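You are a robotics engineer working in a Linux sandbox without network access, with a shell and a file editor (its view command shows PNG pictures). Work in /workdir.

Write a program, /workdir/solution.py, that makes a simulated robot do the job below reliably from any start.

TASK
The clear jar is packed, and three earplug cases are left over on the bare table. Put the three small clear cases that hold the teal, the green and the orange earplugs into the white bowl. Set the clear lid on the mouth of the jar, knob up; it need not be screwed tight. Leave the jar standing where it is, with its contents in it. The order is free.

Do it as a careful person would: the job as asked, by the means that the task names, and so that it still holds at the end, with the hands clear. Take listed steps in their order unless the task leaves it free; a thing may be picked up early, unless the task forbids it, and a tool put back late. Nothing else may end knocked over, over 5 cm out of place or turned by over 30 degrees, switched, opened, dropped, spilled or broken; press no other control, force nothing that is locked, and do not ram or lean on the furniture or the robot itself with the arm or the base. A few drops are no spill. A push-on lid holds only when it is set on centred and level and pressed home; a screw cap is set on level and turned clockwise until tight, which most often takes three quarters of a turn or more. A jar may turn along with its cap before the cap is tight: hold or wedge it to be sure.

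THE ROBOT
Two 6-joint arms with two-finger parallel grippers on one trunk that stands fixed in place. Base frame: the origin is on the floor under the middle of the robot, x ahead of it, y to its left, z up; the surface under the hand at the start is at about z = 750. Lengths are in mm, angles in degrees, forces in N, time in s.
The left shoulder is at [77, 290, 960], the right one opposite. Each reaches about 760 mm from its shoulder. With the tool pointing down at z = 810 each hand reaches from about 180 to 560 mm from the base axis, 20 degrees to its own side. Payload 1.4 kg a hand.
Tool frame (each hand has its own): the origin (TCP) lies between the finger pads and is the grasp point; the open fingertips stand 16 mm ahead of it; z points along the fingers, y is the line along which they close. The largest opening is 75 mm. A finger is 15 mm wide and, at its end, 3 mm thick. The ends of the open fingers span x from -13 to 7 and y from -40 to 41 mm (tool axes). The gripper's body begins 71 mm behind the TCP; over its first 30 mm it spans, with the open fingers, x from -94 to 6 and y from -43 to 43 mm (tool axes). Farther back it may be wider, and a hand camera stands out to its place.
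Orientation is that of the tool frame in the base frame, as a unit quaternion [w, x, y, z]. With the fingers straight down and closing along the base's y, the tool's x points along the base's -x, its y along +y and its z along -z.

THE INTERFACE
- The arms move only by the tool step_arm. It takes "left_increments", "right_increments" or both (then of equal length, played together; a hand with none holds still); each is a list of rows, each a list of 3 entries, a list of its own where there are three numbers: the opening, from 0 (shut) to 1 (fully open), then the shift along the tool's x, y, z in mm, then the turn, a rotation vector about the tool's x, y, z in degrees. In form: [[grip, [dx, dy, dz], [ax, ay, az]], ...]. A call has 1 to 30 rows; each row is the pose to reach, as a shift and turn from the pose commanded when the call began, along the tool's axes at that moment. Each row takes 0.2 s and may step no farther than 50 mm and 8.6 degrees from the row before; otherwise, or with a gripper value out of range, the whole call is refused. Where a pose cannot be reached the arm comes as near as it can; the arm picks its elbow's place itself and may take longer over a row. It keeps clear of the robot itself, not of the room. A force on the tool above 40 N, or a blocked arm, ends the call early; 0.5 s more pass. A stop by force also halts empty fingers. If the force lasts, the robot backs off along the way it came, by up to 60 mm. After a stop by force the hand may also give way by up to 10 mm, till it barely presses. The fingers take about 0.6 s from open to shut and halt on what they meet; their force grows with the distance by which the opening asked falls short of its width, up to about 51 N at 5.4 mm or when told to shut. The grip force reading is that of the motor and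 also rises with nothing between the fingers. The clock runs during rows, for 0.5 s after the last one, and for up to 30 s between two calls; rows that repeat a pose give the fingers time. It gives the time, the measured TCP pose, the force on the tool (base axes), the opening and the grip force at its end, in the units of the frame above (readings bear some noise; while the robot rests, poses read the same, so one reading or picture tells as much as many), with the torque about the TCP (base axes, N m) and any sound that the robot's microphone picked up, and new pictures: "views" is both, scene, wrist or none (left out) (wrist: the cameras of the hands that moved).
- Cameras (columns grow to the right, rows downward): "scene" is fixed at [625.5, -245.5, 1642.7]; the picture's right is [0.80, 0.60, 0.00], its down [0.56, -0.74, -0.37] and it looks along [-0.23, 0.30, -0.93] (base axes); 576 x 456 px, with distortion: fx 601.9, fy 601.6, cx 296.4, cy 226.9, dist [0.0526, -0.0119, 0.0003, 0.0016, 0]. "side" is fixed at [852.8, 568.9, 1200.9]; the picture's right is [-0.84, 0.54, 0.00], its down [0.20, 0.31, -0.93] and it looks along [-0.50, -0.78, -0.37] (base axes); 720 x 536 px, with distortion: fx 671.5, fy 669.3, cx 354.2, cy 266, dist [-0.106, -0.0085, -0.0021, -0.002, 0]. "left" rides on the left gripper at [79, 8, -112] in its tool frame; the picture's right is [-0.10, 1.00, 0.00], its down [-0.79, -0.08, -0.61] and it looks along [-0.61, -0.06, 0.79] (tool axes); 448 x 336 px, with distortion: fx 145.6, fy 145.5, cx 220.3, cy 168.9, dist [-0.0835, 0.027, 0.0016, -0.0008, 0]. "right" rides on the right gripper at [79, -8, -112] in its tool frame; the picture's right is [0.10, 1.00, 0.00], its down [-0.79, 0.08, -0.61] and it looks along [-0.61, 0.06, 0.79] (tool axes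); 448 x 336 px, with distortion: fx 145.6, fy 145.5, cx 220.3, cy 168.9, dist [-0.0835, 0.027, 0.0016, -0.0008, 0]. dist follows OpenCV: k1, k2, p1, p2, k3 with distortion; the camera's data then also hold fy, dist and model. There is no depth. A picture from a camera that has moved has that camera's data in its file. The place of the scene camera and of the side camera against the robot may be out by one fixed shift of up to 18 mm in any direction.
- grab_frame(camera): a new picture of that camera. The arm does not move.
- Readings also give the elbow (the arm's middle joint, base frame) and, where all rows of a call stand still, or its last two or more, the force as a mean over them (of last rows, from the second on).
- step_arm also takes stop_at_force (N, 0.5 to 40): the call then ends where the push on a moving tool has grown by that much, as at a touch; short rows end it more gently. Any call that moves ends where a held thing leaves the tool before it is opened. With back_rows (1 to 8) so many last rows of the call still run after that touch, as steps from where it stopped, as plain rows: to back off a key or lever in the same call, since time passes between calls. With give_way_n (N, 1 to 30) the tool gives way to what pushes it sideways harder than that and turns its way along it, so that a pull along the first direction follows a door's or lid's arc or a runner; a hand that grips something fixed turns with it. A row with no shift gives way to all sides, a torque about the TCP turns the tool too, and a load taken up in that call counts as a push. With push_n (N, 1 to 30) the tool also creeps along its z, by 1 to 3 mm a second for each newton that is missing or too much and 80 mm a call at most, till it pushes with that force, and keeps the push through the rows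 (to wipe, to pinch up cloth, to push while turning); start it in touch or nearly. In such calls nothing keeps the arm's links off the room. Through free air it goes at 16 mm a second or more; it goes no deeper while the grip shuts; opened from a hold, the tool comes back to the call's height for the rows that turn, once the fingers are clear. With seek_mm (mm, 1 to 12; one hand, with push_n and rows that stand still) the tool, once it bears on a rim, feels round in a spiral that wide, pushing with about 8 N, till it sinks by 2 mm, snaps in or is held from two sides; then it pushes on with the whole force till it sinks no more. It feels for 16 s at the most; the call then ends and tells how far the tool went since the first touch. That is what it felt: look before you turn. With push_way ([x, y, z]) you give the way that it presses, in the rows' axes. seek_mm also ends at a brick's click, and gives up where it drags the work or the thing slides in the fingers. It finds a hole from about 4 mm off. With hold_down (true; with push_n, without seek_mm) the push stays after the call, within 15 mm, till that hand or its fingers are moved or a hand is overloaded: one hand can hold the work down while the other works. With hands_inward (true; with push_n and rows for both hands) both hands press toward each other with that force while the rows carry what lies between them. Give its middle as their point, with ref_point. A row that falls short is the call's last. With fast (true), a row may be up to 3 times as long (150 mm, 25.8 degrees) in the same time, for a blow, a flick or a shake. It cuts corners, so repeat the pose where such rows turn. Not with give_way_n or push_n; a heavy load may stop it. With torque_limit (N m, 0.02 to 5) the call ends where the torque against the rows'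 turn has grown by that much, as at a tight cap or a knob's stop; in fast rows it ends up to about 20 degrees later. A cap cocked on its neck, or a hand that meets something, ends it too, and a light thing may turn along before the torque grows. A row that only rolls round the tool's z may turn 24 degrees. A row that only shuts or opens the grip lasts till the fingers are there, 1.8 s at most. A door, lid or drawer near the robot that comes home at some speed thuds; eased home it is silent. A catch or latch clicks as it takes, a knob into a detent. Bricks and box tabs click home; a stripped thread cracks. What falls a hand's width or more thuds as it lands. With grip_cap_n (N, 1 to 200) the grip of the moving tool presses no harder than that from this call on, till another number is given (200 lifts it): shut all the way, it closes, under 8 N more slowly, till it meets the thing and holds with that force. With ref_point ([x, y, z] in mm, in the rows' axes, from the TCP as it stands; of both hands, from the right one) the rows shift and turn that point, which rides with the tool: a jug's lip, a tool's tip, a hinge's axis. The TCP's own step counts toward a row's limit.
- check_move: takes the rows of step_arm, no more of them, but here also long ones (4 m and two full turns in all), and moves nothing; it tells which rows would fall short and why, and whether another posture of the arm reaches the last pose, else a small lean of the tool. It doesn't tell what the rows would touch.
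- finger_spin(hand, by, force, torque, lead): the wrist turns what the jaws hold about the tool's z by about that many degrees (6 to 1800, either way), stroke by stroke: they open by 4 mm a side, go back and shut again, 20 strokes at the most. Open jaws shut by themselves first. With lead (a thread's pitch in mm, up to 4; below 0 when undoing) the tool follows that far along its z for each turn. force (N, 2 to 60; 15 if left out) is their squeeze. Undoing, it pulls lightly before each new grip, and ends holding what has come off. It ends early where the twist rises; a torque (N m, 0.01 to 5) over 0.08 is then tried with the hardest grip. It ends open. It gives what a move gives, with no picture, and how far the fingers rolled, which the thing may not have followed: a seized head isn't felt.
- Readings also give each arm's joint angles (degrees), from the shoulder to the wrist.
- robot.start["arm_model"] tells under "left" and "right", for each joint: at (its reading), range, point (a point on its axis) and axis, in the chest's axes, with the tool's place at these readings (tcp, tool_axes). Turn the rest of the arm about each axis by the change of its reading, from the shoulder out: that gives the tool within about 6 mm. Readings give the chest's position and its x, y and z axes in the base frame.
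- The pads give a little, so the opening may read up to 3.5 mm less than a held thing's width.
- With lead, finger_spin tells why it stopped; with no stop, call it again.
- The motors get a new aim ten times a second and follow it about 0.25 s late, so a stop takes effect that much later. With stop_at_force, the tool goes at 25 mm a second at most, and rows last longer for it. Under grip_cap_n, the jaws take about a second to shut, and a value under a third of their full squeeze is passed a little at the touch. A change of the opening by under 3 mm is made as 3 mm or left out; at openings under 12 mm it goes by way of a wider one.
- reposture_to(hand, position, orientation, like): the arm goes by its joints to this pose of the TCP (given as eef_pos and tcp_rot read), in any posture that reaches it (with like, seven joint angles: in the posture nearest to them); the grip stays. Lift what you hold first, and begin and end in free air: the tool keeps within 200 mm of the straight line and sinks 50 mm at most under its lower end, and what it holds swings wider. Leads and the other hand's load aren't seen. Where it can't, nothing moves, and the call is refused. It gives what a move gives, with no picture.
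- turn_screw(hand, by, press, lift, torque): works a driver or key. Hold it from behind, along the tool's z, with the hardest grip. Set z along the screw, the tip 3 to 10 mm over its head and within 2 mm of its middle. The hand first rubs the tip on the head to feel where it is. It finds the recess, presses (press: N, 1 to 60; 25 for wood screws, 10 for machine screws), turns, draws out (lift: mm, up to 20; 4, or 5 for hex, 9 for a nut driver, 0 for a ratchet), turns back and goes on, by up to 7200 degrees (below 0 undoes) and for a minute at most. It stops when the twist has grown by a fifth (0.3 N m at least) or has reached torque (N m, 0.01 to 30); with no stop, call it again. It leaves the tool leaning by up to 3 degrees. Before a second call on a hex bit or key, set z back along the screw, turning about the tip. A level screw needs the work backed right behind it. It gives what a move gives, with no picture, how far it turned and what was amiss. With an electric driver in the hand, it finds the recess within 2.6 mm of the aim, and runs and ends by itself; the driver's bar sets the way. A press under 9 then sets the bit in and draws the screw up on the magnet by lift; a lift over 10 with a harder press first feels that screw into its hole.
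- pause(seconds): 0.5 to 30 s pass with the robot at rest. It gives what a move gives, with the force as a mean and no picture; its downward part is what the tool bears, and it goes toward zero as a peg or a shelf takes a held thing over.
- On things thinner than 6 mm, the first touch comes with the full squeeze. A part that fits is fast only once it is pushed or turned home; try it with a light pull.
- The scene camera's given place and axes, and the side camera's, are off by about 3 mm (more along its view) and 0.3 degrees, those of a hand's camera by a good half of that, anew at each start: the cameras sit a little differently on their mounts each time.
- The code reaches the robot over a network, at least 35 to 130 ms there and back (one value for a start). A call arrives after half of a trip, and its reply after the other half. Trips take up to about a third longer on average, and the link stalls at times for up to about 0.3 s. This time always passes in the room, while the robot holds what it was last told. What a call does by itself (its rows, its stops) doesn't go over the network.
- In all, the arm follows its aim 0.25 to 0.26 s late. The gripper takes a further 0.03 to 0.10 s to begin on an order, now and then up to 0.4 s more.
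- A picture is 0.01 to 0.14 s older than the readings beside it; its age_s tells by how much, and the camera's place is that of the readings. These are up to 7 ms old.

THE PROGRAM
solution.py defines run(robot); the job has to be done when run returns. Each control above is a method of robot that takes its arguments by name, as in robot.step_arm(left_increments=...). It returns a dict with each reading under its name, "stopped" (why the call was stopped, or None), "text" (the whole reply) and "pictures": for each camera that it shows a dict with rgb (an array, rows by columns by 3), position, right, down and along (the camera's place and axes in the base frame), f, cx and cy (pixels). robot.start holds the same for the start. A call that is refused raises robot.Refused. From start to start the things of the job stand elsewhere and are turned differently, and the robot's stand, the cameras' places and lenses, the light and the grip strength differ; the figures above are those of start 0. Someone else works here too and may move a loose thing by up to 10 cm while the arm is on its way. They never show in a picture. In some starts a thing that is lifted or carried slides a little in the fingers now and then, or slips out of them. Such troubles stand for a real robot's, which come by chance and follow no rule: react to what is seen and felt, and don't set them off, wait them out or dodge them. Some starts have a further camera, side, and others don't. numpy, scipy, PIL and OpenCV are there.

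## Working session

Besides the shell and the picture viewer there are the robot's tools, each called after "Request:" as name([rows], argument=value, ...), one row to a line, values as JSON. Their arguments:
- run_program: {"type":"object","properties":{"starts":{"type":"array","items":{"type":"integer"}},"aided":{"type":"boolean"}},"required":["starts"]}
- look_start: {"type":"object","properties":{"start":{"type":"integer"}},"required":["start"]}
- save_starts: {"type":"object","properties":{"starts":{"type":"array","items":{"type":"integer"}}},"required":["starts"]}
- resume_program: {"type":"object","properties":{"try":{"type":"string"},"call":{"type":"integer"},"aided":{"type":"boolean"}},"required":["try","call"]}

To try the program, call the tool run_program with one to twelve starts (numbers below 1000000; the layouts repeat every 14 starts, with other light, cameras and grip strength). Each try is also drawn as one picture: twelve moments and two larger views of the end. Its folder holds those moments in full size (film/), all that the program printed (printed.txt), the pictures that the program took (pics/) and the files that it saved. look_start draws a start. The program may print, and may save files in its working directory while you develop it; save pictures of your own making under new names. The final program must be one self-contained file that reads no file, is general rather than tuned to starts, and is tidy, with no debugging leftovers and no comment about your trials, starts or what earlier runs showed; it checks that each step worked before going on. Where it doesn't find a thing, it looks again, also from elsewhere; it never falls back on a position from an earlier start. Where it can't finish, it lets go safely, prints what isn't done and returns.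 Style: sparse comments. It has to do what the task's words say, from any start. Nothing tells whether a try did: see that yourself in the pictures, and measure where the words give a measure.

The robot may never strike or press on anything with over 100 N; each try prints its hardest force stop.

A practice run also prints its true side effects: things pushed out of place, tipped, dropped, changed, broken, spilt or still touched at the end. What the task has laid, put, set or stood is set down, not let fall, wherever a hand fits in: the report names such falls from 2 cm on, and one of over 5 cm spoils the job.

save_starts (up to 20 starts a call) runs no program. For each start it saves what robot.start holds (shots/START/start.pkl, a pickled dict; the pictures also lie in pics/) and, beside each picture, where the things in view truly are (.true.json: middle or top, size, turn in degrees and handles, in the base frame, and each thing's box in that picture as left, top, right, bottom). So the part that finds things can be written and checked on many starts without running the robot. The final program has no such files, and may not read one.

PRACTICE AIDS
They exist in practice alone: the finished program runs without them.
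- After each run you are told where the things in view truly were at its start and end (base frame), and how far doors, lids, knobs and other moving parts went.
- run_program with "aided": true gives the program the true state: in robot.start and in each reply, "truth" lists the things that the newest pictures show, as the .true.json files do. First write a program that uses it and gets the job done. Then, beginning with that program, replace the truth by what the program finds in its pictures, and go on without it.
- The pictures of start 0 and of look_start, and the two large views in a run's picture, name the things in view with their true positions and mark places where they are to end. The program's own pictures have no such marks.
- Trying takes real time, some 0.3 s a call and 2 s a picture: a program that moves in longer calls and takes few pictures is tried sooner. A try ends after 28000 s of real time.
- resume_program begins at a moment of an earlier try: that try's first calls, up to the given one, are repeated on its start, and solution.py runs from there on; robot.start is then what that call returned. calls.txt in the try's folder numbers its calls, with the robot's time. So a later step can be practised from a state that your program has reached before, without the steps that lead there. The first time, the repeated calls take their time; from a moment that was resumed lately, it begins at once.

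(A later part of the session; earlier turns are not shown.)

Request:
run_program(starts=[300,301,302,303,304,305,306,307,308,309,310,311])

```text
start 300: the program ran to its end; ended at 827 s after 198 calls; force stops 0; side effects: case was dropped, not set down; earplug case was let fall 6 cm into its place; picture: runs/022_start300/film.png
truly, at the start (base frame, mm): earplug case middle [433.0, 13.0, 755.0], turned -150.0 degrees; bowl middle [532.0, -135.0, 773.0], turned 150.0 degrees; earplug case middle [404.0, -58.0, 755.0], turned 108.0 degrees; earplug case middle [303.0, 4.0, 755.0], turned 160.0 degrees; jar lid middle [410.0, 120.0, 772.0], turned 180.0 degrees; knobbed jar middle [566.0, 39.0, 800.0], turned -97.0 degrees; case lid middle [303.0, 4.0, 765.0], turned to -0.0 degrees (shut 0.0, open 170.0); earplug middle [296.0, 5.0, 757.0], turned -107.0 degrees; earplug middle [310.0, 2.0, 757.0], turned 73.0 degrees; case lid middle [404.0, -58.0, 765.0], turned to -0.0 degrees (shut 0.0, open 170.0); case lid middle [433.0, 13.0, 765.0], turned to -0.0 degrees (shut 0.0, open 170.0); earplug middle [407.0, -64.0, 757.0], turned 22.0 degrees; earplug middle [401.0, -52.0, 757.0], turned -159.0 degrees; earplug middle [428.0, 9.0, 757.0], turned -57.0 degrees; earplug middle [439.0, 17.0, 757.0], turned 123.0 degrees; case lid middle [566.0, 39.0, 785.0], turned to -0.0 degrees (shut 0.0, open 170.0)
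truly, at the end (base frame, mm): earplug case middle [548.0, -143.0, 766.0], turned -73.0 degrees; bowl middle [533.0, -136.0, 773.0], turned 150.0 degrees; earplug case middle [523.0, -110.0, 769.0], turned 102.0 degrees; earplug case middle [520.0, -149.0, 775.0], turned 108.0 degrees; jar lid middle [566.0, 39.0, 863.0], turned -180.0 degrees; knobbed jar middle [566.0, 39.0, 800.0], turned -92.0 degrees; case lid middle [514.0, -150.0, 783.0], turned to -0.0 degrees (shut 0.0, open 170.0); earplug middle [519.0, -158.0, 776.0], turned 26.0 degrees; earplug middle [515.0, -145.0, 774.0], turned -153.0 degrees; case lid middle [525.0, -114.0, 778.0], turned to -0.0 degrees (shut 0.0, open 170.0); earplug middle [525.0, -119.0, 766.0], turned 12.0 degrees; earplug middle [522.0, -110.0, 771.0], turned -169.0 degrees; case lid middle [545.0, -143.0, 776.0], turned to -0.0 degrees (shut 0.0, open 170.0); earplug middle [545.0, -147.0, 767.0], turned 17.0 degrees; earplug middle [542.0, -135.0, 767.0], turned -158.0 degrees; case lid middle [603.0, 492.0, 769.0], turned to -0.0 degrees (shut 0.0, open 170.0)
truly, parts that move: case lid turns from 0 (shut) to 170 (open) degrees: -0 at the start, -0 to -0 on the way, -0 at the end; case lid turns from 0 (shut) to 170 (open) degrees: -0 at the start, -0 to -0 on the way, -0 at the end; case lid turns from 0 (shut) to 170 (open) degrees: -0 at the start, -0 to -0 on the way, -0 at the end; case lid turns from 0 (shut) to 170 (open) degrees: -0 at the start, -0 to -0 on the way, -0 at the end; case lid turns from 0 (shut) to 170 (open) degrees: -0 at the start, -0 to -0 on the way, -0 at the end; case lid turns from 0 (shut) to 170 (open) degrees: -0 at the start, -0 to -0 on the way, -0 at the end; case lid turns from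 0 (shut) to 170 (open) degrees: -0 at the start, -0 to -0 on the way, -0 at the end; case lid turns from 0 (shut) to 170 (open) degrees: -0 at the start, -0 to -0 on the way, -0 at the end
Beginning again: the right arm stopped: stopped in row 14 (right hand): the held thing left the tool; the commanded pose is now the measured one.
Not done: the teal or green case was not found on the table, nor set into the bowl.

start 301: the program ran to its end; ended at 372 s after 146 calls; force stops 0; side effects: none; picture: runs/022_start301/film.png
truly, at the start (base frame, mm): earplug case middle [442.0, 2.0, 755.0], turned 45.0 degrees; bowl middle [646.0, -168.0, 773.0], turned -160.0 degrees; earplug case middle [403.0, -56.0, 755.0], turned 78.0 degrees; earplug case middle [293.0, 16.0, 755.0], turned 117.0 degrees; jar lid middle [410.0, 120.0, 772.0], turned 180.0 degrees; knobbed jar middle [578.0, 85.0, 800.0], turned -178.0 degrees; case lid middle [293.0, 16.0, 765.0], turned to -0.0 degrees (shut 0.0, open 170.0); earplug middle [289.0, 22.0, 757.0], turned -150.0 degrees; earplug middle [297.0, 10.0, 757.0], turned 30.0 degrees; case lid middle [403.0, -56.0, 765.0], turned to -0.0 degrees (shut 0.0, open 170.0); earplug middle [402.0, -63.0, 757.0], turned -9.0 degrees; earplug middle [404.0, -49.0, 757.0], turned 171.0 degrees; case lid middle [442.0, 2.0, 765.0], turned to -0.0 degrees (shut 0.0, open 170.0); earplug middle [438.0, -4.0, 757.0], turned -42.0 degrees; earplug middle [446.0, 7.0, 757.0], turned 138.0 degrees; earplug middle [571.0, 84.0, 777.0]
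truly, at the end (base frame, mm): earplug case middle [684.0, -160.0, 772.0], turned 103.0 degrees; bowl middle [653.0, -167.0, 773.0], turned -159.0 degrees; earplug case middle [653.0, -171.0, 770.0], turned 103.0 degrees; earplug case middle [633.0, -181.0, 778.0], turned 113.0 degrees; jar lid middle [584.0, 82.0, 863.0], turned -175.0 degrees; knobbed jar middle [584.0, 82.0, 800.0], turned -178.0 degrees; case lid middle [603.0, 492.0, 769.0], turned to -0.0 degrees (shut 0.0, open 170.0); spare case middle [603.0, 492.0, 759.0], turned -96.0 degrees
truly, parts that move: case lid turns from 0 (shut) to 170 (open) degrees: -0 at the start, -0 to -0 on the way, -0 at the end; case lid turns from 0 (shut) to 170 (open) degrees: -0 at the start, -0 to -0 on the way, -0 at the end; case lid turns from 0 (shut) to 170 (open) degrees: -0 at the start, -0 to -0 on the way, -0 at the end; case lid turns from 0 (shut) to 170 (open) degrees: -0 at the start, -0 to -0 on the way, -0 at the end; case lid turns from 0 (shut) to 170 (open) degrees: -0 at the start, -0 to -0 on the way, -0 at the end; case lid turns from 0 (shut) to 170 (open) degrees: -0 at the start, -0 to -0 on the way, -0 at the end; case lid turns from 0 (shut) to 170 (open) degrees: -0 at the start, -0 to -0 on the way, -0 at the end; case lid turns from 0 (shut) to 170 (open) degrees: -0 at the start, -0 to -0 on the way, -0 at the end
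Done: the three cases are in the bowl and the lid is on the jar.

start 302: the program ran to its end; ended at 528 s after 201 calls; force stops 0; side effects: none; picture: runs/022_start302/film.png
truly, at the start (base frame, mm): earplug case middle [447.0, 79.0, 755.0], turned 120.0 degrees; bowl middle [553.0, -31.0, 773.0], turned -178.0 degrees; earplug case middle [435.0, -33.0, 755.0], turned -115.0 degrees; earplug case middle [318.0, 46.0, 755.0], turned 163.0 degrees; jar lid middle [410.0, 170.0, 772.0], turned 180.0 degrees; knobbed jar middle [579.0, 150.0, 800.0], turned 95.0 degrees; case lid middle [318.0, 46.0, 765.0], turned to -0.0 degrees (shut 0.0, open 170.0); earplug middle [311.0, 47.0, 757.0], turned -104.0 degrees; earplug middle [325.0, 45.0, 757.0], turned 76.0 degrees; case lid middle [435.0, -33.0, 765.0], turned to -0.0 degrees (shut 0.0, open 170.0); earplug middle [433.0, -40.0, 757.0], turned -22.0 degrees; earplug middle [437.0, -27.0, 757.0], turned 158.0 degrees; case lid middle [447.0, 79.0, 765.0], turned to -0.0 degrees (shut 0.0, open 170.0); earplug middle [443.0, 84.0, 757.0], turned -147.0 degrees; earplug middle [452.0, 73.0, 757.0], turned 33.0 degrees; case lid middle [579.0, 150.0, 785.0], turned to -0.0 degrees (shut 0.0, open 170.0)
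truly, at the end (base frame, mm): earplug case middle [579.0, -111.0, 765.0], turned 112.0 degrees; bowl middle [587.0, -106.0, 773.0], turned -179.0 degrees; earplug case middle [613.0, -97.0, 768.0], turned 22.0 degrees; earplug case middle [577.0, -124.0, 782.0], turned 109.0 degrees; jar lid middle [583.0, 149.0, 863.0], turned -178.0 degrees; knobbed jar middle [583.0, 149.0, 800.0], turned 98.0 degrees; case lid middle [575.0, -125.0, 792.0], turned to -0.0 degrees (shut 0.0, open 170.0); earplug middle [579.0, -130.0, 784.0], turned 22.0 degrees; earplug middle [573.0, -118.0, 784.0], turned -159.0 degrees
truly, parts that move: case lid turns from 0 (shut) to 170 (open) degrees: -0 at the start, -0 to -0 on the way, -0 at the end; case lid turns from 0 (shut) to 170 (open) degrees: -0 at the start, -0 to -0 on the way, -0 at the end; case lid turns from 0 (shut) to 170 (open) degrees: -0 at the start, -0 to -0 on the way, -0 at the end; case lid turns from 0 (shut) to 170 (open) degrees: -0 at the start, -0 to -0 on the way, -0 at the end; case lid turns from 0 (shut) to 170 (open) degrees: -0 at the start, -0 to -0 on the way, -0 at the end; case lid turns from 0 (shut) to 170 (open) degrees: -0 at the start, -0 to -0 on the way, -0 at the end; case lid turns from 0 (shut) to 170 (open) degrees: -0 at the start, -0 to -0 on the way, -0 at the end; case lid turns from 0 (shut) to 170 (open) degrees: -0 at the start, -0 to -0 on the way, -0 at the end
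Beginning again: the bowl does not look as expected.
Done: the three cases are in the bowl and the lid is on the jar.

start 303: the program ran to its end; ended at 344 s after 140 calls; force stops 0; side effects: none; picture: runs/022_start303/film.png
truly, at the start (base frame, mm): earplug case middle [349.0, 77.0, 755.0], turned -4.0 degrees; bowl middle [532.0, -106.0, 773.0], turned 118.0 degrees; earplug case middle [323.0, -14.0, 755.0], turned -165.0 degrees; earplug case middle [263.0, 45.0, 755.0], turned 3.0 degrees; jar lid middle [360.0, 170.0, 772.0], turned 180.0 degrees; knobbed jar middle [527.0, 145.0, 800.0], turned -87.0 degrees; case lid middle [323.0, -14.0, 765.0], turned to -0.0 degrees (shut 0.0, open 170.0); earplug middle [317.0, -17.0, 757.0], turned -72.0 degrees; earplug middle [329.0, -12.0, 757.0], turned 108.0 degrees; case lid middle [263.0, 45.0, 765.0], turned to -0.0 degrees (shut 0.0, open 170.0); earplug middle [270.0, 46.0, 757.0], turned 96.0 degrees; earplug middle [256.0, 44.0, 757.0], turned -84.0 degrees; case lid middle [349.0, 77.0, 765.0], turned to -0.0 degrees (shut 0.0, open 170.0); earplug middle [342.0, 76.0, 757.0], turned -91.0 degrees; earplug middle [356.0, 77.0, 757.0], turned 90.0 degrees; case lid middle [527.0, 145.0, 785.0], turned to -0.0 degrees (shut 0.0, open 170.0)
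truly, at the end (base frame, mm): earplug case middle [510.0, -117.0, 768.0], turned -67.0 degrees; bowl middle [532.0, -106.0, 773.0], turned 118.0 degrees; earplug case middle [548.0, -103.0, 765.0], turned 109.0 degrees; earplug case middle [529.0, -84.0, 777.0], turned -86.0 degrees; jar lid middle [537.0, 143.0, 863.0], turned -174.0 degrees; knobbed jar middle [537.0, 143.0, 800.0], turned -84.0 degrees; case lid middle [513.0, -115.0, 777.0], turned to -0.0 degrees (shut 0.0, open 170.0); earplug middle [515.0, -120.0, 768.0], turned 27.0 degrees; earplug middle [510.0, -109.0, 768.0], turned -156.0 degrees; earplug middle [528.0, -83.0, 778.0], turned 15.0 degrees; case lid middle [526.0, -76.0, 782.0], turned to -0.0 degrees (shut 0.0, open 170.0); earplug middle [535.0, 150.0, 777.0]; case lid middle [547.0, -103.0, 776.0], turned to -0.0 degrees (shut 0.0, open 170.0); case lid middle [537.0, 143.0, 785.0], turned to -0.0 degrees (shut 0.0, open 170.0); earplug middle [527.0, -78.0, 769.0], turned -163.0 degrees; earplug middle [550.0, -107.0, 768.0], turned 23.0 degrees
truly, parts that move: case lid turns from 0 (shut) to 170 (open) degrees: -0 at the start, -0 to -0 on the way, -0 at the end; case lid turns from 0 (shut) to 170 (open) degrees: -0 at the start, -0 to -0 on the way, -0 at the end; case lid turns from 0 (shut) to 170 (open) degrees: -0 at the start, -0 to -0 on the way, -0 at the end; case lid turns from 0 (shut) to 170 (open) degrees: -0 at the start, -0 to -0 on the way, -0 at the end; case lid turns from 0 (shut) to 170 (open) degrees: -0 at the start, -0 to -0 on the way, -0 at the end; case lid turns from 0 (shut) to 170 (open) degrees: -0 at the start, -0 to -0 on the way, -0 at the end; case lid turns from 0 (shut) to 170 (open) degrees: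 -0 at the start, -0 to -0 on the way, -0 at the end; case lid turns from 0 (shut) to 170 (open) degrees: -0 at the start, -0 to -0 on the way, -0 at the end
Done: the three cases are in the bowl and the lid is on the jar.

start 304: the program ran to its end; ended at 356 s after 143 calls; force stops 0; side effects: none; picture: runs/022_start304/film.png
truly, at the start (base frame, mm): earplug case middle [382.0, 102.0, 755.0], turned 88.0 degrees; bowl middle [603.0, -133.0, 773.0], turned 93.0 degrees; earplug case middle [409.0, -27.0, 755.0], turned 141.0 degrees; earplug case middle [333.0, 45.0, 755.0], turned -153.0 degrees; jar lid middle [460.0, 170.0, 772.0], turned 180.0 degrees; knobbed jar middle [612.0, 197.0, 800.0], turned -121.0 degrees; case lid middle [382.0, 102.0, 765.0], turned to -0.0 degrees (shut 0.0, open 170.0); case lid middle [333.0, 45.0, 765.0], turned to -0.0 degrees (shut 0.0, open 170.0); earplug middle [382.0, 108.0, 757.0], turned -179.0 degrees; earplug middle [327.0, 41.0, 757.0], turned -60.0 degrees; earplug middle [383.0, 95.0, 757.0], turned 1.0 degrees; earplug middle [339.0, 49.0, 757.0], turned 120.0 degrees; case lid middle [409.0, -27.0, 765.0], turned to -0.0 degrees (shut 0.0, open 170.0); earplug middle [403.0, -24.0, 757.0], turned -126.0 degrees; earplug middle [415.0, -31.0, 757.0], turned 55.0 degrees; case lid middle [612.0, 197.0, 785.0], turned to -0.0 degrees (shut 0.0, open 170.0)
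truly, at the end (base frame, mm): earplug case middle [591.0, -138.0, 766.0], turned 107.0 degrees; bowl middle [603.0, -132.0, 773.0], turned 94.0 degrees; earplug case middle [627.0, -126.0, 768.0], turned 106.0 degrees; earplug case middle [615.0, -107.0, 783.0], turned 102.0 degrees; jar lid middle [620.0, 193.0, 863.0], turned -173.0 degrees; knobbed jar middle [620.0, 193.0, 800.0], turned -114.0 degrees; ceiling light switch middle [29.0, -448.0, 1302.0], turned to 6.0 degrees (shut -6.0, open 6.0); wall light switch middle [10.0, -448.0, 1302.0], turned to 6.0 degrees (shut -6.0, open 6.0); shelf light switch middle [-9.0, -448.0, 1302.0], turned to -6.0 degrees (shut -6.0, open 6.0); case lid middle [590.0, -137.0, 776.0], turned to -0.0 degrees (shut 0.0, open 170.0)
truly, parts that move: case lid turns from 0 (shut) to 170 (open) degrees: -0 at the start, -0 to -0 on the way, -0 at the end; case lid turns from 0 (shut) to 170 (open) degrees: -0 at the start, -0 to -0 on the way, -0 at the end; case lid turns from 0 (shut) to 170 (open) degrees: -0 at the start, -0 to -0 on the way, -0 at the end; case lid turns from 0 (shut) to 170 (open) degrees: -0 at the start, -0 to -0 on the way, -0 at the end; ceiling light switch turns from -6 (shut) to 6 (open) degrees: 6 at the start, 6 to 6 on the way, 6 at the end; case lid turns from 0 (shut) to 170 (open) degrees: -0 at the start, -0 to -0 on the way, -0 at the end; case lid turns from 0 (shut) to 170 (open) degrees: -0 at the start, -0 to -0 on the way, -0 at the end; case lid turns from 0 (shut) to 170 (open) degrees: -0 at the start, -0 to -0 on the way, -0 at the end
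Done: the three cases are in the bowl and the lid is on the jar.

start 305: the program ran to its end; ended at 365 s after 145 calls; force stops 0; side effects: none; picture: runs/022_start305/film.png
truly, at the start (base frame, mm): earplug case middle [451.0, -26.0, 755.0], turned -133.0 degrees; bowl middle [669.0, -140.0, 773.0], turned -169.0 degrees; earplug case middle [419.0, -114.0, 755.0], turned -142.0 degrees; earplug case middle [294.0, 19.0, 755.0], turned -118.0 degrees; jar lid middle [410.0, 70.0, 772.0], turned 180.0 degrees; knobbed jar middle [578.0, 96.0, 800.0], turned 173.0 degrees; case lid middle [419.0, -114.0, 765.0], turned to -0.0 degrees (shut 0.0, open 170.0); earplug middle [414.0, -119.0, 757.0], turned -49.0 degrees; earplug middle [424.0, -109.0, 757.0], turned 131.0 degrees; case lid middle [294.0, 19.0, 765.0], turned to -0.0 degrees (shut 0.0, open 170.0); earplug middle [291.0, 12.0, 757.0], turned -25.0 degrees; earplug middle [296.0, 25.0, 757.0], turned 155.0 degrees; case lid middle [451.0, -26.0, 765.0], turned to -0.0 degrees (shut 0.0, open 170.0); earplug middle [447.0, -31.0, 757.0], turned -40.0 degrees; earplug middle [455.0, -20.0, 757.0], turned 140.0 degrees; earplug middle [570.0, 95.0, 777.0]
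truly, at the end (base frame, mm): earplug case middle [703.0, -132.0, 768.0], turned -71.0 degrees; bowl middle [678.0, -141.0, 773.0], turned -162.0 degrees; earplug case middle [670.0, -150.0, 770.0], turned -74.0 degrees; earplug case middle [704.0, -151.0, 785.0], turned -67.0 degrees; jar lid middle [596.0, 87.0, 863.0], turned -166.0 degrees; knobbed jar middle [596.0, 87.0, 800.0], turned 172.0 degrees
truly, parts that move: case lid turns from 0 (shut) to 170 (open) degrees: -0 at the start, -0 to -0 on the way, -0 at the end; case lid turns from 0 (shut) to 170 (open) degrees: -0 at the start, -0 to -0 on the way, -0 at the end; case lid turns from 0 (shut) to 170 (open) degrees: -0 at the start, -0 to -0 on the way, -0 at the end; case lid turns from 0 (shut) to 170 (open) degrees: -0 at the start, -0 to -0 on the way, -0 at the end; case lid turns from 0 (shut) to 170 (open) degrees: -0 at the start, -0 to -0 on the way, -0 at the end; case lid turns from 0 (shut) to 170 (open) degrees: -0 at the start, -0 to -0 on the way, -0 at the end; case lid turns from 0 (shut) to 170 (open) degrees: -0 at the start, -0 to -0 on the way, -0 at the end; case lid turns from 0 (shut) to 170 (open) degrees: -0 at the start, -0 to -0 on the way, -0 at the end
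Done: the three cases are in the bowl and the lid is on the jar.

start 306: the program ran to its end; ended at 360 s after 143 calls; force stops 0; side effects: none; picture: runs/022_start306/film.png
truly, at the start (base frame, mm): earplug case middle [450.0, 27.0, 755.0], turned 138.0 degrees; bowl middle [570.0, -201.0, 773.0], turned -112.0 degrees; earplug case middle [410.0, -60.0, 755.0], turned -85.0 degrees; earplug case middle [324.0, 5.0, 755.0], turned 90.0 degrees; jar lid middle [410.0, 120.0, 772.0], turned 180.0 degrees; knobbed jar middle [575.0, 81.0, 800.0], turned -102.0 degrees; case lid middle [410.0, -60.0, 765.0], turned to -0.0 degrees (shut 0.0, open 170.0); case lid middle [324.0, 5.0, 765.0], turned to -0.0 degrees (shut 0.0, open 170.0); earplug middle [411.0, -67.0, 757.0], turned 8.0 degrees; earplug middle [409.0, -53.0, 757.0], turned -172.0 degrees; earplug middle [325.0, -2.0, 757.0], turned 3.0 degrees; earplug middle [323.0, 12.0, 757.0], turned -177.0 degrees; case lid middle [450.0, 27.0, 765.0], turned to -0.0 degrees (shut 0.0, open 170.0); earplug middle [445.0, 31.0, 757.0], turned -129.0 degrees; earplug middle [456.0, 23.0, 757.0], turned 51.0 degrees; case lid middle [575.0, 81.0, 785.0], turned to -0.0 degrees (shut 0.0, open 170.0)
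truly, at the end (base frame, mm): earplug case middle [564.0, -199.0, 762.0], turned 95.0 degrees; bowl middle [570.0, -201.0, 773.0], turned -112.0 degrees; earplug case middle [603.0, -198.0, 773.0], turned -85.0 degrees; earplug case middle [568.0, -198.0, 780.0], turned 97.0 degrees; jar lid middle [585.0, 78.0, 863.0], turned -176.0 degrees; knobbed jar middle [585.0, 78.0, 800.0], turned -102.0 degrees; case lid middle [569.0, -198.0, 790.0], turned to -0.0 degrees (shut 0.0, open 170.0); earplug middle [570.0, -205.0, 782.0], turned 12.0 degrees; case lid middle [564.0, -199.0, 772.0], turned to -0.0 degrees (shut 0.0, open 170.0); earplug middle [567.0, -192.0, 782.0], turned -169.0 degrees; earplug middle [564.0, -207.0, 764.0], turned 9.0 degrees; earplug middle [562.0, -194.0, 764.0], turned -169.0 degrees; case lid middle [596.0, -199.0, 781.0], turned to -0.0 degrees (shut 0.0, open 170.0); earplug middle [600.0, -205.0, 773.0], turned 6.0 degrees; earplug middle [599.0, -192.0, 773.0], turned -170.0 degrees; ceiling light switch middle [-21.0, -498.0, 1302.0], turned to 6.0 degrees (shut -6.0, open 6.0)
truly, parts that move: case lid turns from 0 (shut) to 170 (open) degrees: -0 at the start, -0 to -0 on the way, -0 at the end; case lid turns from 0 (shut) to 170 (open) degrees: -0 at the start, -0 to -0 on the way, -0 at the end; case lid turns from 0 (shut) to 170 (open) degrees: -0 at the start, -0 to -0 on the way, -0 at the end; case lid turns from 0 (shut) to 170 (open) degrees: -0 at the start, -0 to -0 on the way, -0 at the end; case lid turns from 0 (shut) to 170 (open) degrees: -0 at the start, -0 to -0 on the way, -0 at the end; case lid turns from 0 (shut) to 170 (open) degrees: -0 at the start, -0 to -0 on the way, -0 at the end; case lid turns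 from 0 (shut) to 170 (open) degrees: -0 at the start, -0 to -0 on the way, -0 at the end; case lid turns from 0 (shut) to 170 (open) degrees: -0 at the start, -0 to -0 on the way, -0 at the end
Done: the three cases are in the bowl and the lid is on the jar.

start 307: the program ran to its end; ended at 408 s after 163 calls; force stops 0; side effects: none; picture: runs/022_start307/film.png
truly, at the start (base frame, mm): earplug case middle [376.0, -31.0, 755.0], turned -89.0 degrees; bowl middle [578.0, -225.0, 773.0], turned 60.0 degrees; earplug case middle [386.0, -115.0, 755.0], turned 18.0 degrees; earplug case middle [292.0, -20.0, 755.0], turned -158.0 degrees; jar lid middle [410.0, 70.0, 772.0], turned 180.0 degrees; knobbed jar middle [585.0, 65.0, 800.0], turned 162.0 degrees; case lid middle [292.0, -20.0, 765.0], turned to -0.0 degrees (shut 0.0, open 170.0); earplug middle [298.0, -17.0, 757.0], turned 116.0 degrees; earplug middle [286.0, -23.0, 757.0], turned -65.0 degrees; case lid middle [376.0, -31.0, 765.0], turned to -0.0 degrees (shut 0.0, open 170.0); earplug middle [375.0, -24.0, 757.0], turned -176.0 degrees; earplug middle [377.0, -38.0, 757.0], turned 4.0 degrees; case lid middle [386.0, -115.0, 765.0], turned to -0.0 degrees (shut 0.0, open 170.0); earplug middle [380.0, -118.0, 757.0], turned -69.0 degrees; earplug middle [392.0, -112.0, 757.0], turned 111.0 degrees; earplug middle [578.0, 66.0, 777.0]
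truly, at the end (base frame, mm): earplug case middle [564.0, -229.0, 770.0], turned -79.0 degrees; bowl middle [578.0, -225.0, 773.0], turned 60.0 degrees; earplug case middle [598.0, -222.0, 766.0], turned -82.0 degrees; earplug case middle [596.0, -223.0, 784.0], turned 98.0 degrees; jar lid middle [589.0, 62.0, 863.0], turned -171.0 degrees; knobbed jar middle [589.0, 62.0, 800.0], turned 170.0 degrees; case lid middle [558.0, -230.0, 779.0], turned to -0.0 degrees (shut 0.0, open 170.0); earplug middle [561.0, -232.0, 771.0], turned 7.0 degrees; earplug middle [558.0, -221.0, 770.0], turned -175.0 degrees; case lid middle [594.0, -224.0, 794.0], turned to -0.0 degrees (shut 0.0, open 170.0); earplug middle [597.0, -228.0, 787.0], turned 14.0 degrees; earplug middle [594.0, -215.0, 786.0], turned -168.0 degrees; case lid middle [595.0, -222.0, 776.0], turned to -0.0 degrees (shut 0.0, open 170.0); earplug middle [599.0, -230.0, 768.0], turned 12.0 degrees; earplug middle [596.0, -217.0, 768.0], turned -168.0 degrees; case lid middle [603.0, 442.0, 769.0], turned to -0.0 degrees (shut 0.0, open 170.0)
truly, parts that move: case lid turns from 0 (shut) to 170 (open) degrees: -0 at the start, -0 to -0 on the way, -0 at the end; case lid turns from 0 (shut) to 170 (open) degrees: -0 at the start, -0 to -0 on the way, -0 at the end; case lid turns from 0 (shut) to 170 (open) degrees: -0 at the start, -0 to -0 on the way, -0 at the end; case lid turns from 0 (shut) to 170 (open) degrees: -0 at the start, -0 to -0 on the way, -0 at the end; case lid turns from 0 (shut) to 170 (open) degrees: -0 at the start, -0 to -0 on the way, -0 at the end; case lid turns from 0 (shut) to 170 (open) degrees: -0 at the start, -0 to -0 on the way, -0 at the end; case lid turns from 0 (shut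) to 170 (open) degrees: -0 at the start, -0 to -0 on the way, -0 at the end; case lid turns from 0 (shut) to 170 (open) degrees: -0 at the start, -0 to -0 on the way, -0 at the end
Beginning again: the right arm stopped: stopped in row 13 (right hand): the held thing left the tool; the commanded pose is now the measured one.
Done: the three cases are in the bowl and the lid is on the jar.

start 308: the program ran to its end; ended at 404 s after 157 calls; force stops 0; side effects: none; picture: runs/022_start308/film.png
truly, at the start (base frame, mm): earplug case middle [456.0, 34.0, 755.0], turned -19.0 degrees; bowl middle [654.0, -113.0, 773.0], turned 10.0 degrees; earplug case middle [459.0, -67.0, 755.0], turned 125.0 degrees; earplug case middle [374.0, 14.0, 755.0], turned -106.0 degrees; jar lid middle [460.0, 120.0, 772.0], turned 180.0 degrees; knobbed jar middle [620.0, 53.0, 800.0], turned -12.0 degrees; case lid middle [374.0, 14.0, 765.0], turned to -0.0 degrees (shut 0.0, open 170.0); earplug middle [375.0, 21.0, 757.0], turned 167.0 degrees; earplug middle [373.0, 7.0, 757.0], turned -13.0 degrees; case lid middle [456.0, 34.0, 765.0], turned to -0.0 degrees (shut 0.0, open 170.0); case lid middle [459.0, -67.0, 765.0], turned to -0.0 degrees (shut 0.0, open 170.0); earplug middle [449.0, 35.0, 757.0], turned -106.0 degrees; earplug middle [455.0, -62.0, 757.0], turned -142.0 degrees; earplug middle [464.0, -72.0, 757.0], turned 38.0 degrees; earplug middle [462.0, 32.0, 757.0], turned 74.0 degrees; earplug middle [613.0, 54.0, 777.0]
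truly, at the end (base frame, mm): earplug case middle [649.0, -120.0, 771.0], turned -76.0 degrees; bowl middle [654.0, -113.0, 773.0], turned 10.0 degrees; earplug case middle [680.0, -106.0, 768.0], turned 104.0 degrees; earplug case middle [630.0, -124.0, 779.0], turned -73.0 degrees; jar lid middle [635.0, 46.0, 863.0], turned -180.0 degrees; knobbed jar middle [635.0, 46.0, 800.0], turned -11.0 degrees
truly, parts that move: case lid turns from 0 (shut) to 170 (open) degrees: -0 at the start, -0 to -0 on the way, -0 at the end; case lid turns from 0 (shut) to 170 (open) degrees: -0 at the start, -0 to -0 on the way, -0 at the end; case lid turns from 0 (shut) to 170 (open) degrees: -0 at the start, -0 to -0 on the way, -0 at the end; case lid turns from 0 (shut) to 170 (open) degrees: -0 at the start, -0 to -0 on the way, -0 at the end; case lid turns from 0 (shut) to 170 (open) degrees: -0 at the start, -0 to -0 on the way, -0 at the end; case lid turns from 0 (shut) to 170 (open) degrees: -0 at the start, -0 to -0 on the way, -0 at the end; case lid turns from 0 (shut) to 170 (open) degrees: -0 at the start, -0 to -0 on the way, -0 at the end; case lid turns from 0 (shut) to 170 (open) degrees: -0 at the start, -0 to -0 on the way, -0 at the end
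Done: the three cases are in the bowl and the lid is on the jar.

start 309: the program ran to its end; ended at 320 s after 133 calls; force stops 0; side effects: none; picture: runs/022_start309/film.png
truly, at the start (base frame, mm): earplug case middle [420.0, -72.0, 755.0], turned 170.0 degrees; bowl middle [535.0, -209.0, 773.0], turned -59.0 degrees; earplug case middle [345.0, -104.0, 755.0], turned 170.0 degrees; earplug case middle [307.0, -48.0, 755.0], turned 98.0 degrees; jar lid middle [410.0, 70.0, 772.0], turned 180.0 degrees; knobbed jar middle [578.0, 25.0, 800.0], turned -77.0 degrees; case lid middle [307.0, -48.0, 765.0], turned to -0.0 degrees (shut 0.0, open 170.0); earplug middle [305.0, -41.0, 757.0], turned -169.0 degrees; earplug middle [309.0, -55.0, 757.0], turned 11.0 degrees; case lid middle [345.0, -104.0, 765.0], turned to -0.0 degrees (shut 0.0, open 170.0); earplug middle [338.0, -104.0, 757.0], turned -97.0 degrees; earplug middle [352.0, -105.0, 757.0], turned 83.0 degrees; case lid middle [420.0, -72.0, 765.0], turned to -0.0 degrees (shut 0.0, open 170.0); earplug middle [413.0, -71.0, 757.0], turned -97.0 degrees; earplug middle [427.0, -72.0, 757.0], turned 83.0 degrees; case lid middle [578.0, 25.0, 785.0], turned to -0.0 degrees (shut 0.0, open 170.0)
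truly, at the end (base frame, mm): earplug case middle [551.0, -206.0, 765.0], turned 102.0 degrees; bowl middle [535.0, -209.0, 773.0], turned -58.0 degrees; earplug case middle [512.0, -214.0, 767.0], turned 102.0 degrees; earplug case middle [539.0, -186.0, 778.0], turned 82.0 degrees; jar lid middle [586.0, 20.0, 863.0], turned -174.0 degrees; knobbed jar middle [586.0, 20.0, 800.0], turned -68.0 degrees; case lid middle [516.0, -213.0, 777.0], turned to -0.0 degrees (shut 0.0, open 170.0); earplug middle [515.0, -220.0, 769.0], turned 14.0 degrees; earplug middle [511.0, -207.0, 769.0], turned -166.0 degrees; earplug middle [535.0, -185.0, 779.0], turned 7.0 degrees; case lid middle [536.0, -177.0, 783.0], turned to -0.0 degrees (shut 0.0, open 170.0); case lid middle [549.0, -207.0, 775.0], turned to -0.0 degrees (shut 0.0, open 170.0); earplug middle [536.0, -179.0, 770.0], turned -171.0 degrees; earplug middle [553.0, -213.0, 767.0], turned 14.0 degrees; earplug middle [549.0, -200.0, 767.0], turned -166.0 degrees; case lid middle [603.0, 442.0, 769.0], turned to -0.0 degrees (shut 0.0, open 170.0)
truly, parts that move: case lid turns from 0 (shut) to 170 (open) degrees: -0 at the start, -0 to -0 on the way, -0 at the end; case lid turns from 0 (shut) to 170 (open) degrees: -0 at the start, -0 to -0 on the way, -0 at the end; case lid turns from 0 (shut) to 170 (open) degrees: -0 at the start, -0 to -0 on the way, -0 at the end; case lid turns from 0 (shut) to 170 (open) degrees: -0 at the start, -0 to -0 on the way, -0 at the end; case lid turns from 0 (shut) to 170 (open) degrees: -0 at the start, -0 to -0 on the way, -0 at the end; case lid turns from 0 (shut) to 170 (open) degrees: -0 at the start, -0 to -0 on the way, -0 at the end; case lid turns from 0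 (shut) to 170 (open) degrees: -0 at the start, -0 to -0 on the way, -0 at the end; case lid turns from 0 (shut) to 170 (open) degrees: -0 at the start, -0 to -0 on the way, -0 at the end
Done: the three cases are in the bowl and the lid is on the jar.

start 310: the program ran to its end; ended at 396 s after 148 calls; force stops 0; side effects: none; picture: runs/022_start310/film.png
truly, at the start (base frame, mm): earplug case middle [433.0, 63.0, 755.0], turned -107.0 degrees; bowl middle [699.0, -96.0, 773.0], turned 78.0 degrees; earplug case middle [456.0, -27.0, 755.0], turned 80.0 degrees; earplug case middle [324.0, 80.0, 755.0], turned -1.0 degrees; jar lid middle [460.0, 170.0, 772.0], turned 180.0 degrees; knobbed jar middle [618.0, 105.0, 800.0], turned 28.0 degrees; case lid middle [324.0, 80.0, 765.0], turned to -0.0 degrees (shut 0.0, open 170.0); earplug middle [317.0, 79.0, 757.0], turned -88.0 degrees; earplug middle [331.0, 81.0, 757.0], turned 92.0 degrees; case lid middle [433.0, 63.0, 765.0], turned to -0.0 degrees (shut 0.0, open 170.0); case lid middle [456.0, -27.0, 765.0], turned to -0.0 degrees (shut 0.0, open 170.0); earplug middle [434.0, 70.0, 757.0], turned 166.0 degrees; earplug middle [456.0, -34.0, 757.0], turned -7.0 degrees; earplug middle [432.0, 56.0, 757.0], turned -14.0 degrees; earplug middle [456.0, -20.0, 757.0], turned 173.0 degrees; earplug middle [612.0, 101.0, 777.0]
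truly, at the end (base frame, mm): earplug case middle [724.0, -99.0, 773.0], turned -68.0 degrees; bowl middle [714.0, -93.0, 773.0], turned 77.0 degrees; earplug case middle [743.0, -81.0, 772.0], turned 112.0 degrees; earplug case middle [700.0, -100.0, 773.0], turned -69.0 degrees; jar lid middle [621.0, 104.0, 863.0], turned 178.0 degrees; knobbed jar middle [621.0, 104.0, 800.0], turned 33.0 degrees
truly, parts that move: case lid turns from 0 (shut) to 170 (open) degrees: -0 at the start, -0 to -0 on the way, -0 at the end; case lid turns from 0 (shut) to 170 (open) degrees: -0 at the start, -0 to -0 on the way, -0 at the end; case lid turns from 0 (shut) to 170 (open) degrees: -0 at the start, -0 to -0 on the way, -0 at the end; case lid turns from 0 (shut) to 170 (open) degrees: -0 at the start, -0 to -0 on the way, -0 at the end; case lid turns from 0 (shut) to 170 (open) degrees: -0 at the start, -0 to -0 on the way, -0 at the end; case lid turns from 0 (shut) to 170 (open) degrees: -0 at the start, -0 to -0 on the way, -0 at the end; case lid turns from 0 (shut) to 170 (open) degrees: -0 at the start, -0 to -0 on the way, -0 at the end; case lid turns from 0 (shut) to 170 (open) degrees: -0 at the start, -0 to -0 on the way, -0 at the end
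Done: the three cases are in the bowl and the lid is on the jar.

start 311: the program ran to its end; ended at 432 s after 163 calls; force stops 0; side effects: none; picture: runs/022_start311/film.png
truly, at the start (base frame, mm): earplug case middle [446.0, 13.0, 755.0], turned -128.0 degrees; bowl middle [554.0, -122.0, 773.0], turned -27.0 degrees; earplug case middle [389.0, -81.0, 755.0], turned 13.0 degrees; earplug case middle [313.0, -22.0, 755.0], turned 153.0 degrees; jar lid middle [410.0, 120.0, 772.0], turned 180.0 degrees; knobbed jar middle [542.0, 69.0, 800.0], turned 6.0 degrees; case lid middle [389.0, -81.0, 765.0], turned to -0.0 degrees (shut 0.0, open 170.0); case lid middle [313.0, -22.0, 765.0], turned to -0.0 degrees (shut 0.0, open 170.0); earplug middle [382.0, -84.0, 757.0], turned -74.0 degrees; earplug middle [319.0, -24.0, 757.0], turned 66.0 degrees; earplug middle [395.0, -79.0, 757.0], turned 106.0 degrees; earplug middle [307.0, -20.0, 757.0], turned -114.0 degrees; case lid middle [446.0, 13.0, 765.0], turned to -0.0 degrees (shut 0.0, open 170.0); earplug middle [442.0, 7.0, 757.0], turned -34.0 degrees; earplug middle [449.0, 19.0, 757.0], turned 145.0 degrees; case lid middle [542.0, 69.0, 785.0], turned to -0.0 degrees (shut 0.0, open 170.0)
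truly, at the end (base frame, mm): earplug case middle [538.0, -130.0, 766.0], turned -70.0 degrees; bowl middle [554.0, -122.0, 773.0], turned -27.0 degrees; earplug case middle [575.0, -116.0, 767.0], turned -70.0 degrees; earplug case middle [576.0, -138.0, 781.0], turned 119.0 degrees; jar lid middle [544.0, 63.0, 863.0], turned -178.0 degrees; knobbed jar middle [544.0, 63.0, 800.0], turned 15.0 degrees; earplug middle [540.0, -136.0, 768.0], turned 24.0 degrees; case lid middle [540.0, -129.0, 776.0], turned to -0.0 degrees (shut 0.0, open 170.0); earplug middle [534.0, -124.0, 768.0], turned -156.0 degrees; case lid middle [576.0, -145.0, 789.0], turned to -0.0 degrees (shut 0.0, open 170.0); earplug middle [572.0, -140.0, 782.0], turned -164.0 degrees; earplug middle [578.0, -147.0, 776.0], turned 17.0 degrees; case lid middle [572.0, -117.0, 776.0], turned to -0.0 degrees (shut 0.0, open 170.0); earplug middle [577.0, -122.0, 769.0], turned 23.0 degrees; earplug middle [571.0, -109.0, 768.0], turned -156.0 degrees
truly, parts that move: case lid turns from 0 (shut) to 170 (open) degrees: -0 at the start, -0 to -0 on the way, -0 at the end; case lid turns from 0 (shut) to 170 (open) degrees: -0 at the start, -0 to -0 on the way, -0 at the end; case lid turns from 0 (shut) to 170 (open) degrees: -0 at the start, -0 to -0 on the way, -0 at the end; case lid turns from 0 (shut) to 170 (open) degrees: -0 at the start, -0 to -0 on the way, -0 at the end; case lid turns from 0 (shut) to 170 (open) degrees: -0 at the start, -0 to -0 on the way, -0 at the end; case lid turns from 0 (shut) to 170 (open) degrees: -0 at the start, -0 to -0 on the way, -0 at the end; case lid turns from 0 (shut) to 170 (open) degrees: -0 at the start, -0 to -0 on the way, -0 at the end; case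 lid turns from 0 (shut) to 170 (open) degrees: -0 at the start, -0 to -0 on the way, -0 at the end
Done: the three cases are in the bowl and the lid is on the jar.
```

```bash
cd /workdir; for s in 300 307; do echo "== $s"; grep -E "^\[" runs/022_start$s/out.txt | grep -B14 -A12 -m1 "TROUBLE" | cut -c1-200; done; grep -n -E "left the tool" runs/022_start30[07]/calls.txt | cut -c1-200
```

```text
== 300
[12] grasp [397.2 -53.9 769.3] [35.3 46.2 88.4 37.8 92.3 16.7] z [  7.5   2.5 -56.4] cost 2.1 14
[14]   move right goal [397.2 -53.9 817.3] off [-1.1 -2.  -4.1 -0.7  0.2  0.1] change [-0.22, -0.05, 11.66, -16.92, -2.87, 2.98] lag [-0.25, 0.15, 0.17, -0.06, -0.58, 0.28] F [1.69, 1.34, 0.65]
[15] look teal or green case  err [ -1.3 -11.6  -5.2  -6.1   2.5   2.1] moved [-0.1 -0.1  2.8] {'bow0': 0.99, 'jar1': 0.0, 'lid2': 0.87, 'ora3': 0.93, 'tea4': 0.0, 'tea5': 0.87}
[16]   move right goal [397.2 -54.2 791.3] off [ 0.4  0.1  2.7  0.3  0.  -0.2] change [0.02, 2.16, 1.28, -4.15, -0.77, -2.41] lag [-0.13, 0.7, 0.4, -0.41, -0.35, -0.25] F [-0.6, 0.51, 1.86]
[17] look teal or green case  err [ -1.7 -11.4  -5.1  -6.2   2.4   2. ] moved [-0.5  0.2 -0.8] {'bow0': 0.97, 'jar1': 0.0, 'lid2': 0.9, 'ora3': 0.91, 'tea4': 0.0, 'tea5': 0.83}
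[18]   move right goal [396.7 -53.9 769.3] off [-2.2 -2.2 -1.  -0.5  0.3  0.1] change [0.05, 2.79, 1.51, -4.15, 0.17, 0.52] lag [-0.16, 0.6, 0.01, -0.5, -0.04, 0.32] F [-0.27, 0.16, 1.63]
[19]   grip 0 34.9 29.1
[19] gripped
[20]   move right goal [395.1 -55.9 808.3] off [-0.4 -0.9 -3.4 -0.2  0.2 -0. ] change [0.0, -4.36, -2.69, 7.05, -0.0, -0.0] lag [-0.02, -0.88, -0.77, 0.62, 0.01, 0.22] F [-0.11, -0.05, -1.91]
[20] lifted
[21] hold 0.74 [-0.9  0.4 -0.2 -0.1 -1.2 -0.1] 34.9
[21] bowl spot 16 [18.8  6.9 22.2]
[23]   move right goal [394.7 -56.8 848. ] off [-0.1 -0.3 -0.6 -0.   0.1 -0. ] change [0.0, -3.71, -4.39, 8.1, 0.0, 0.0] lag [0.02, -0.78, -0.66, 0.42, 0.07, 0.24] F [0.1, 0.23, -2.33]
[24] clock: 57.3
[24] TROUBLE the right arm stopped: stopped in row 14 (right hand): the held thing left the tool; the commanded pose is now the measured one
[24] trouble
[25]   grip 0 0.0 45.5
[26]   move right goal [ 535.1 -119.7  910.7] off [ 0.9  0.4 10.6  0.4 -1.2  0.1] change [-0.0, -0.29, -13.14, 13.43, -0.0, 0.0] lag [-0.12, 0.55, -0.78, 0.57, -0.16, 0.03] F [-8.01, -2.85, -2.59]
[29]   move right goal [ 230. -300.  980.] off [-0.6  0.7  0.5 -0.2  0.   0.1] change [-22.51, -63.18, 67.86, 14.38, -2.22, -3.6] lag [-0.64, -0.25, 0.23, 0.36, -0.49, -0.47] F [2.59, 0.79, 1.34]
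[30] reposture [ 0.1  0.1 -0.2 -0.1 -0.   0.1]
[31] survey bowl 1.0 [ 527.6 -128.6  750. ] 
[31] survey jar 0.89 [561.1  45.2 750. ] 
[31] survey lid 1.0 [404.3 124.8 750. ] 
[31] survey orange case 0.9 [298.5   9.  750. ] 
[31] survey teal or green case 0.99 [428.4  18.7 750. ] 
[31] locate teal or green case 0.0 False False 
[31] filled 43
== 307
[37] filled 13
[38] grasp [375.  -30.3 769.3] [39.  45.4 89.9 38.2 94.6 35.2] z [  7.9   0.5 -56.4] cost 4.1 14
[39] grasp [375.  -30.3 769.3] [39.  45.4 89.9 38.2 94.6 35.2] z [  7.9   0.5 -56.4] cost 4.1 14
[42]   move right goal [375.  -30.3 869.3] off [ 1.4  1.4  1.1  0.3 -0.   0. ] change [37.45, 51.22, -38.74, -17.25, 2.91, 33.49] lag [0.25, 0.55, -0.13, -0.51, 0.33, 0.18] F [-2.46, -3.11, -0.05]
[43] look teal or green case  err [-1.1  2.4 -5.5  2.  -0.7 -2.2] moved [-0.1  0.8 -1.2] {'bow0': 0.98, 'jar1': 0.0, 'lid2': 0.67, 'ora3': 0.93, 'tea4': 0.92}
[44] grasp [374.9 -29.4 769.3] [39.  45.4 89.8 38.3 94.8 36.5] z [  7.9   0.3 -56.4] cost 3.9 14
[46]   move right goal [374.9 -29.4 817.3] off [ 1.   0.  -1.9  0.1 -0.  -0.3] change [-0.12, 2.13, 6.95, -10.15, 0.44, -0.65] lag [-0.17, 0.44, 0.23, -0.05, 0.37, -0.28] F [1.84, 2.13, 1.08]
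[47] look teal or green case  err [-1.8  2.4 -3.2  2.2 -0.3 -2. ] moved [ 0.4 -0.7  0.6] {'bow0': 0.99, 'jar1': 0.0, 'lid2': 0.68, 'ora3': 0.94, 'tea4': 0.87}
[48]   move right goal [375.3 -30.1 791.3] off [-0.1  0.4  1.9  0.1 -0.3 -0. ] change [0.11, 2.3, 2.46, -4.89, 0.36, -0.63] lag [0.16, 0.96, 0.03, -0.14, 0.31, -0.35] F [-0.93, -0.76, 1.89]
[49] look teal or green case  err [-1.3  1.3 -2.3  2.1 -0.1 -2.1] moved [-0.1  0.1  1.6] {'bow0': 0.97, 'jar1': 0.0, 'lid2': 0.69, 'ora3': 0.92, 'tea4': 0.82}
[50]   move right goal [375.2 -30.1 769.3] off [-0.3  0.6  0.5  0.2 -0.1 -0.1] change [0.17, 2.77, 1.3, -4.08, -0.21, -1.54] lag [0.13, 0.94, -0.06, 0.01, -0.07, -0.35] F [0.46, -0.1, 1.91]
[51]   grip 0 34.8 27.0
[51] gripped
[52] clock: 123.5
[52] TROUBLE the right arm stopped: stopped in row 13 (right hand): the held thing left the tool; the commanded pose is now the measured one
[52] trouble
[53]   grip 0 0.0 35.7
[54]   move right goal [375.7 -30.6 870. ] off [-0.3 -0.8 -2.2 -0.4  0.3  0.1] change [0.0, -4.19, -7.12, 11.31, 0.0, 0.0] lag [0.01, -0.94, -0.26, 0.25, -0.07, 0.22] F [-0.64, -1.15, -2.34]
[56]   move right goal [ 230. -300.  980.] off [ 1.5 -0.6  1.7 -0.3 -0.9  0.3] change [-37.59, -51.05, 38.17, 17.69, -3.79, -32.46] lag [-0.37, -0.21, 0.2, 0.64, -0.4, -0.04] F [3.02, 1.4, 1.4]
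[57] reposture [ 0.2 -0.1  0.  -0.1 -0.1  0. ]
[58] survey bowl 0.99 [ 578.9 -222.8  750. ] 
[58] survey jar 0.77 [586.2  65.5 750. ] 
[58] survey lid 0.97 [411.5  69.8 750. ] 
[58] survey orange case 0.86 [295.2 -19.5 750. ] 
[58] locate teal or green case 0.91 False [376.1 -29.4 750. ] 
[58] filled 15
[59] grasp [372.9 -29.3 769.3] [39.1 45.1 90.5 38.3 95.2 39.9] z [  7.9  -0.2 -56.4] cost 23.5 14
```

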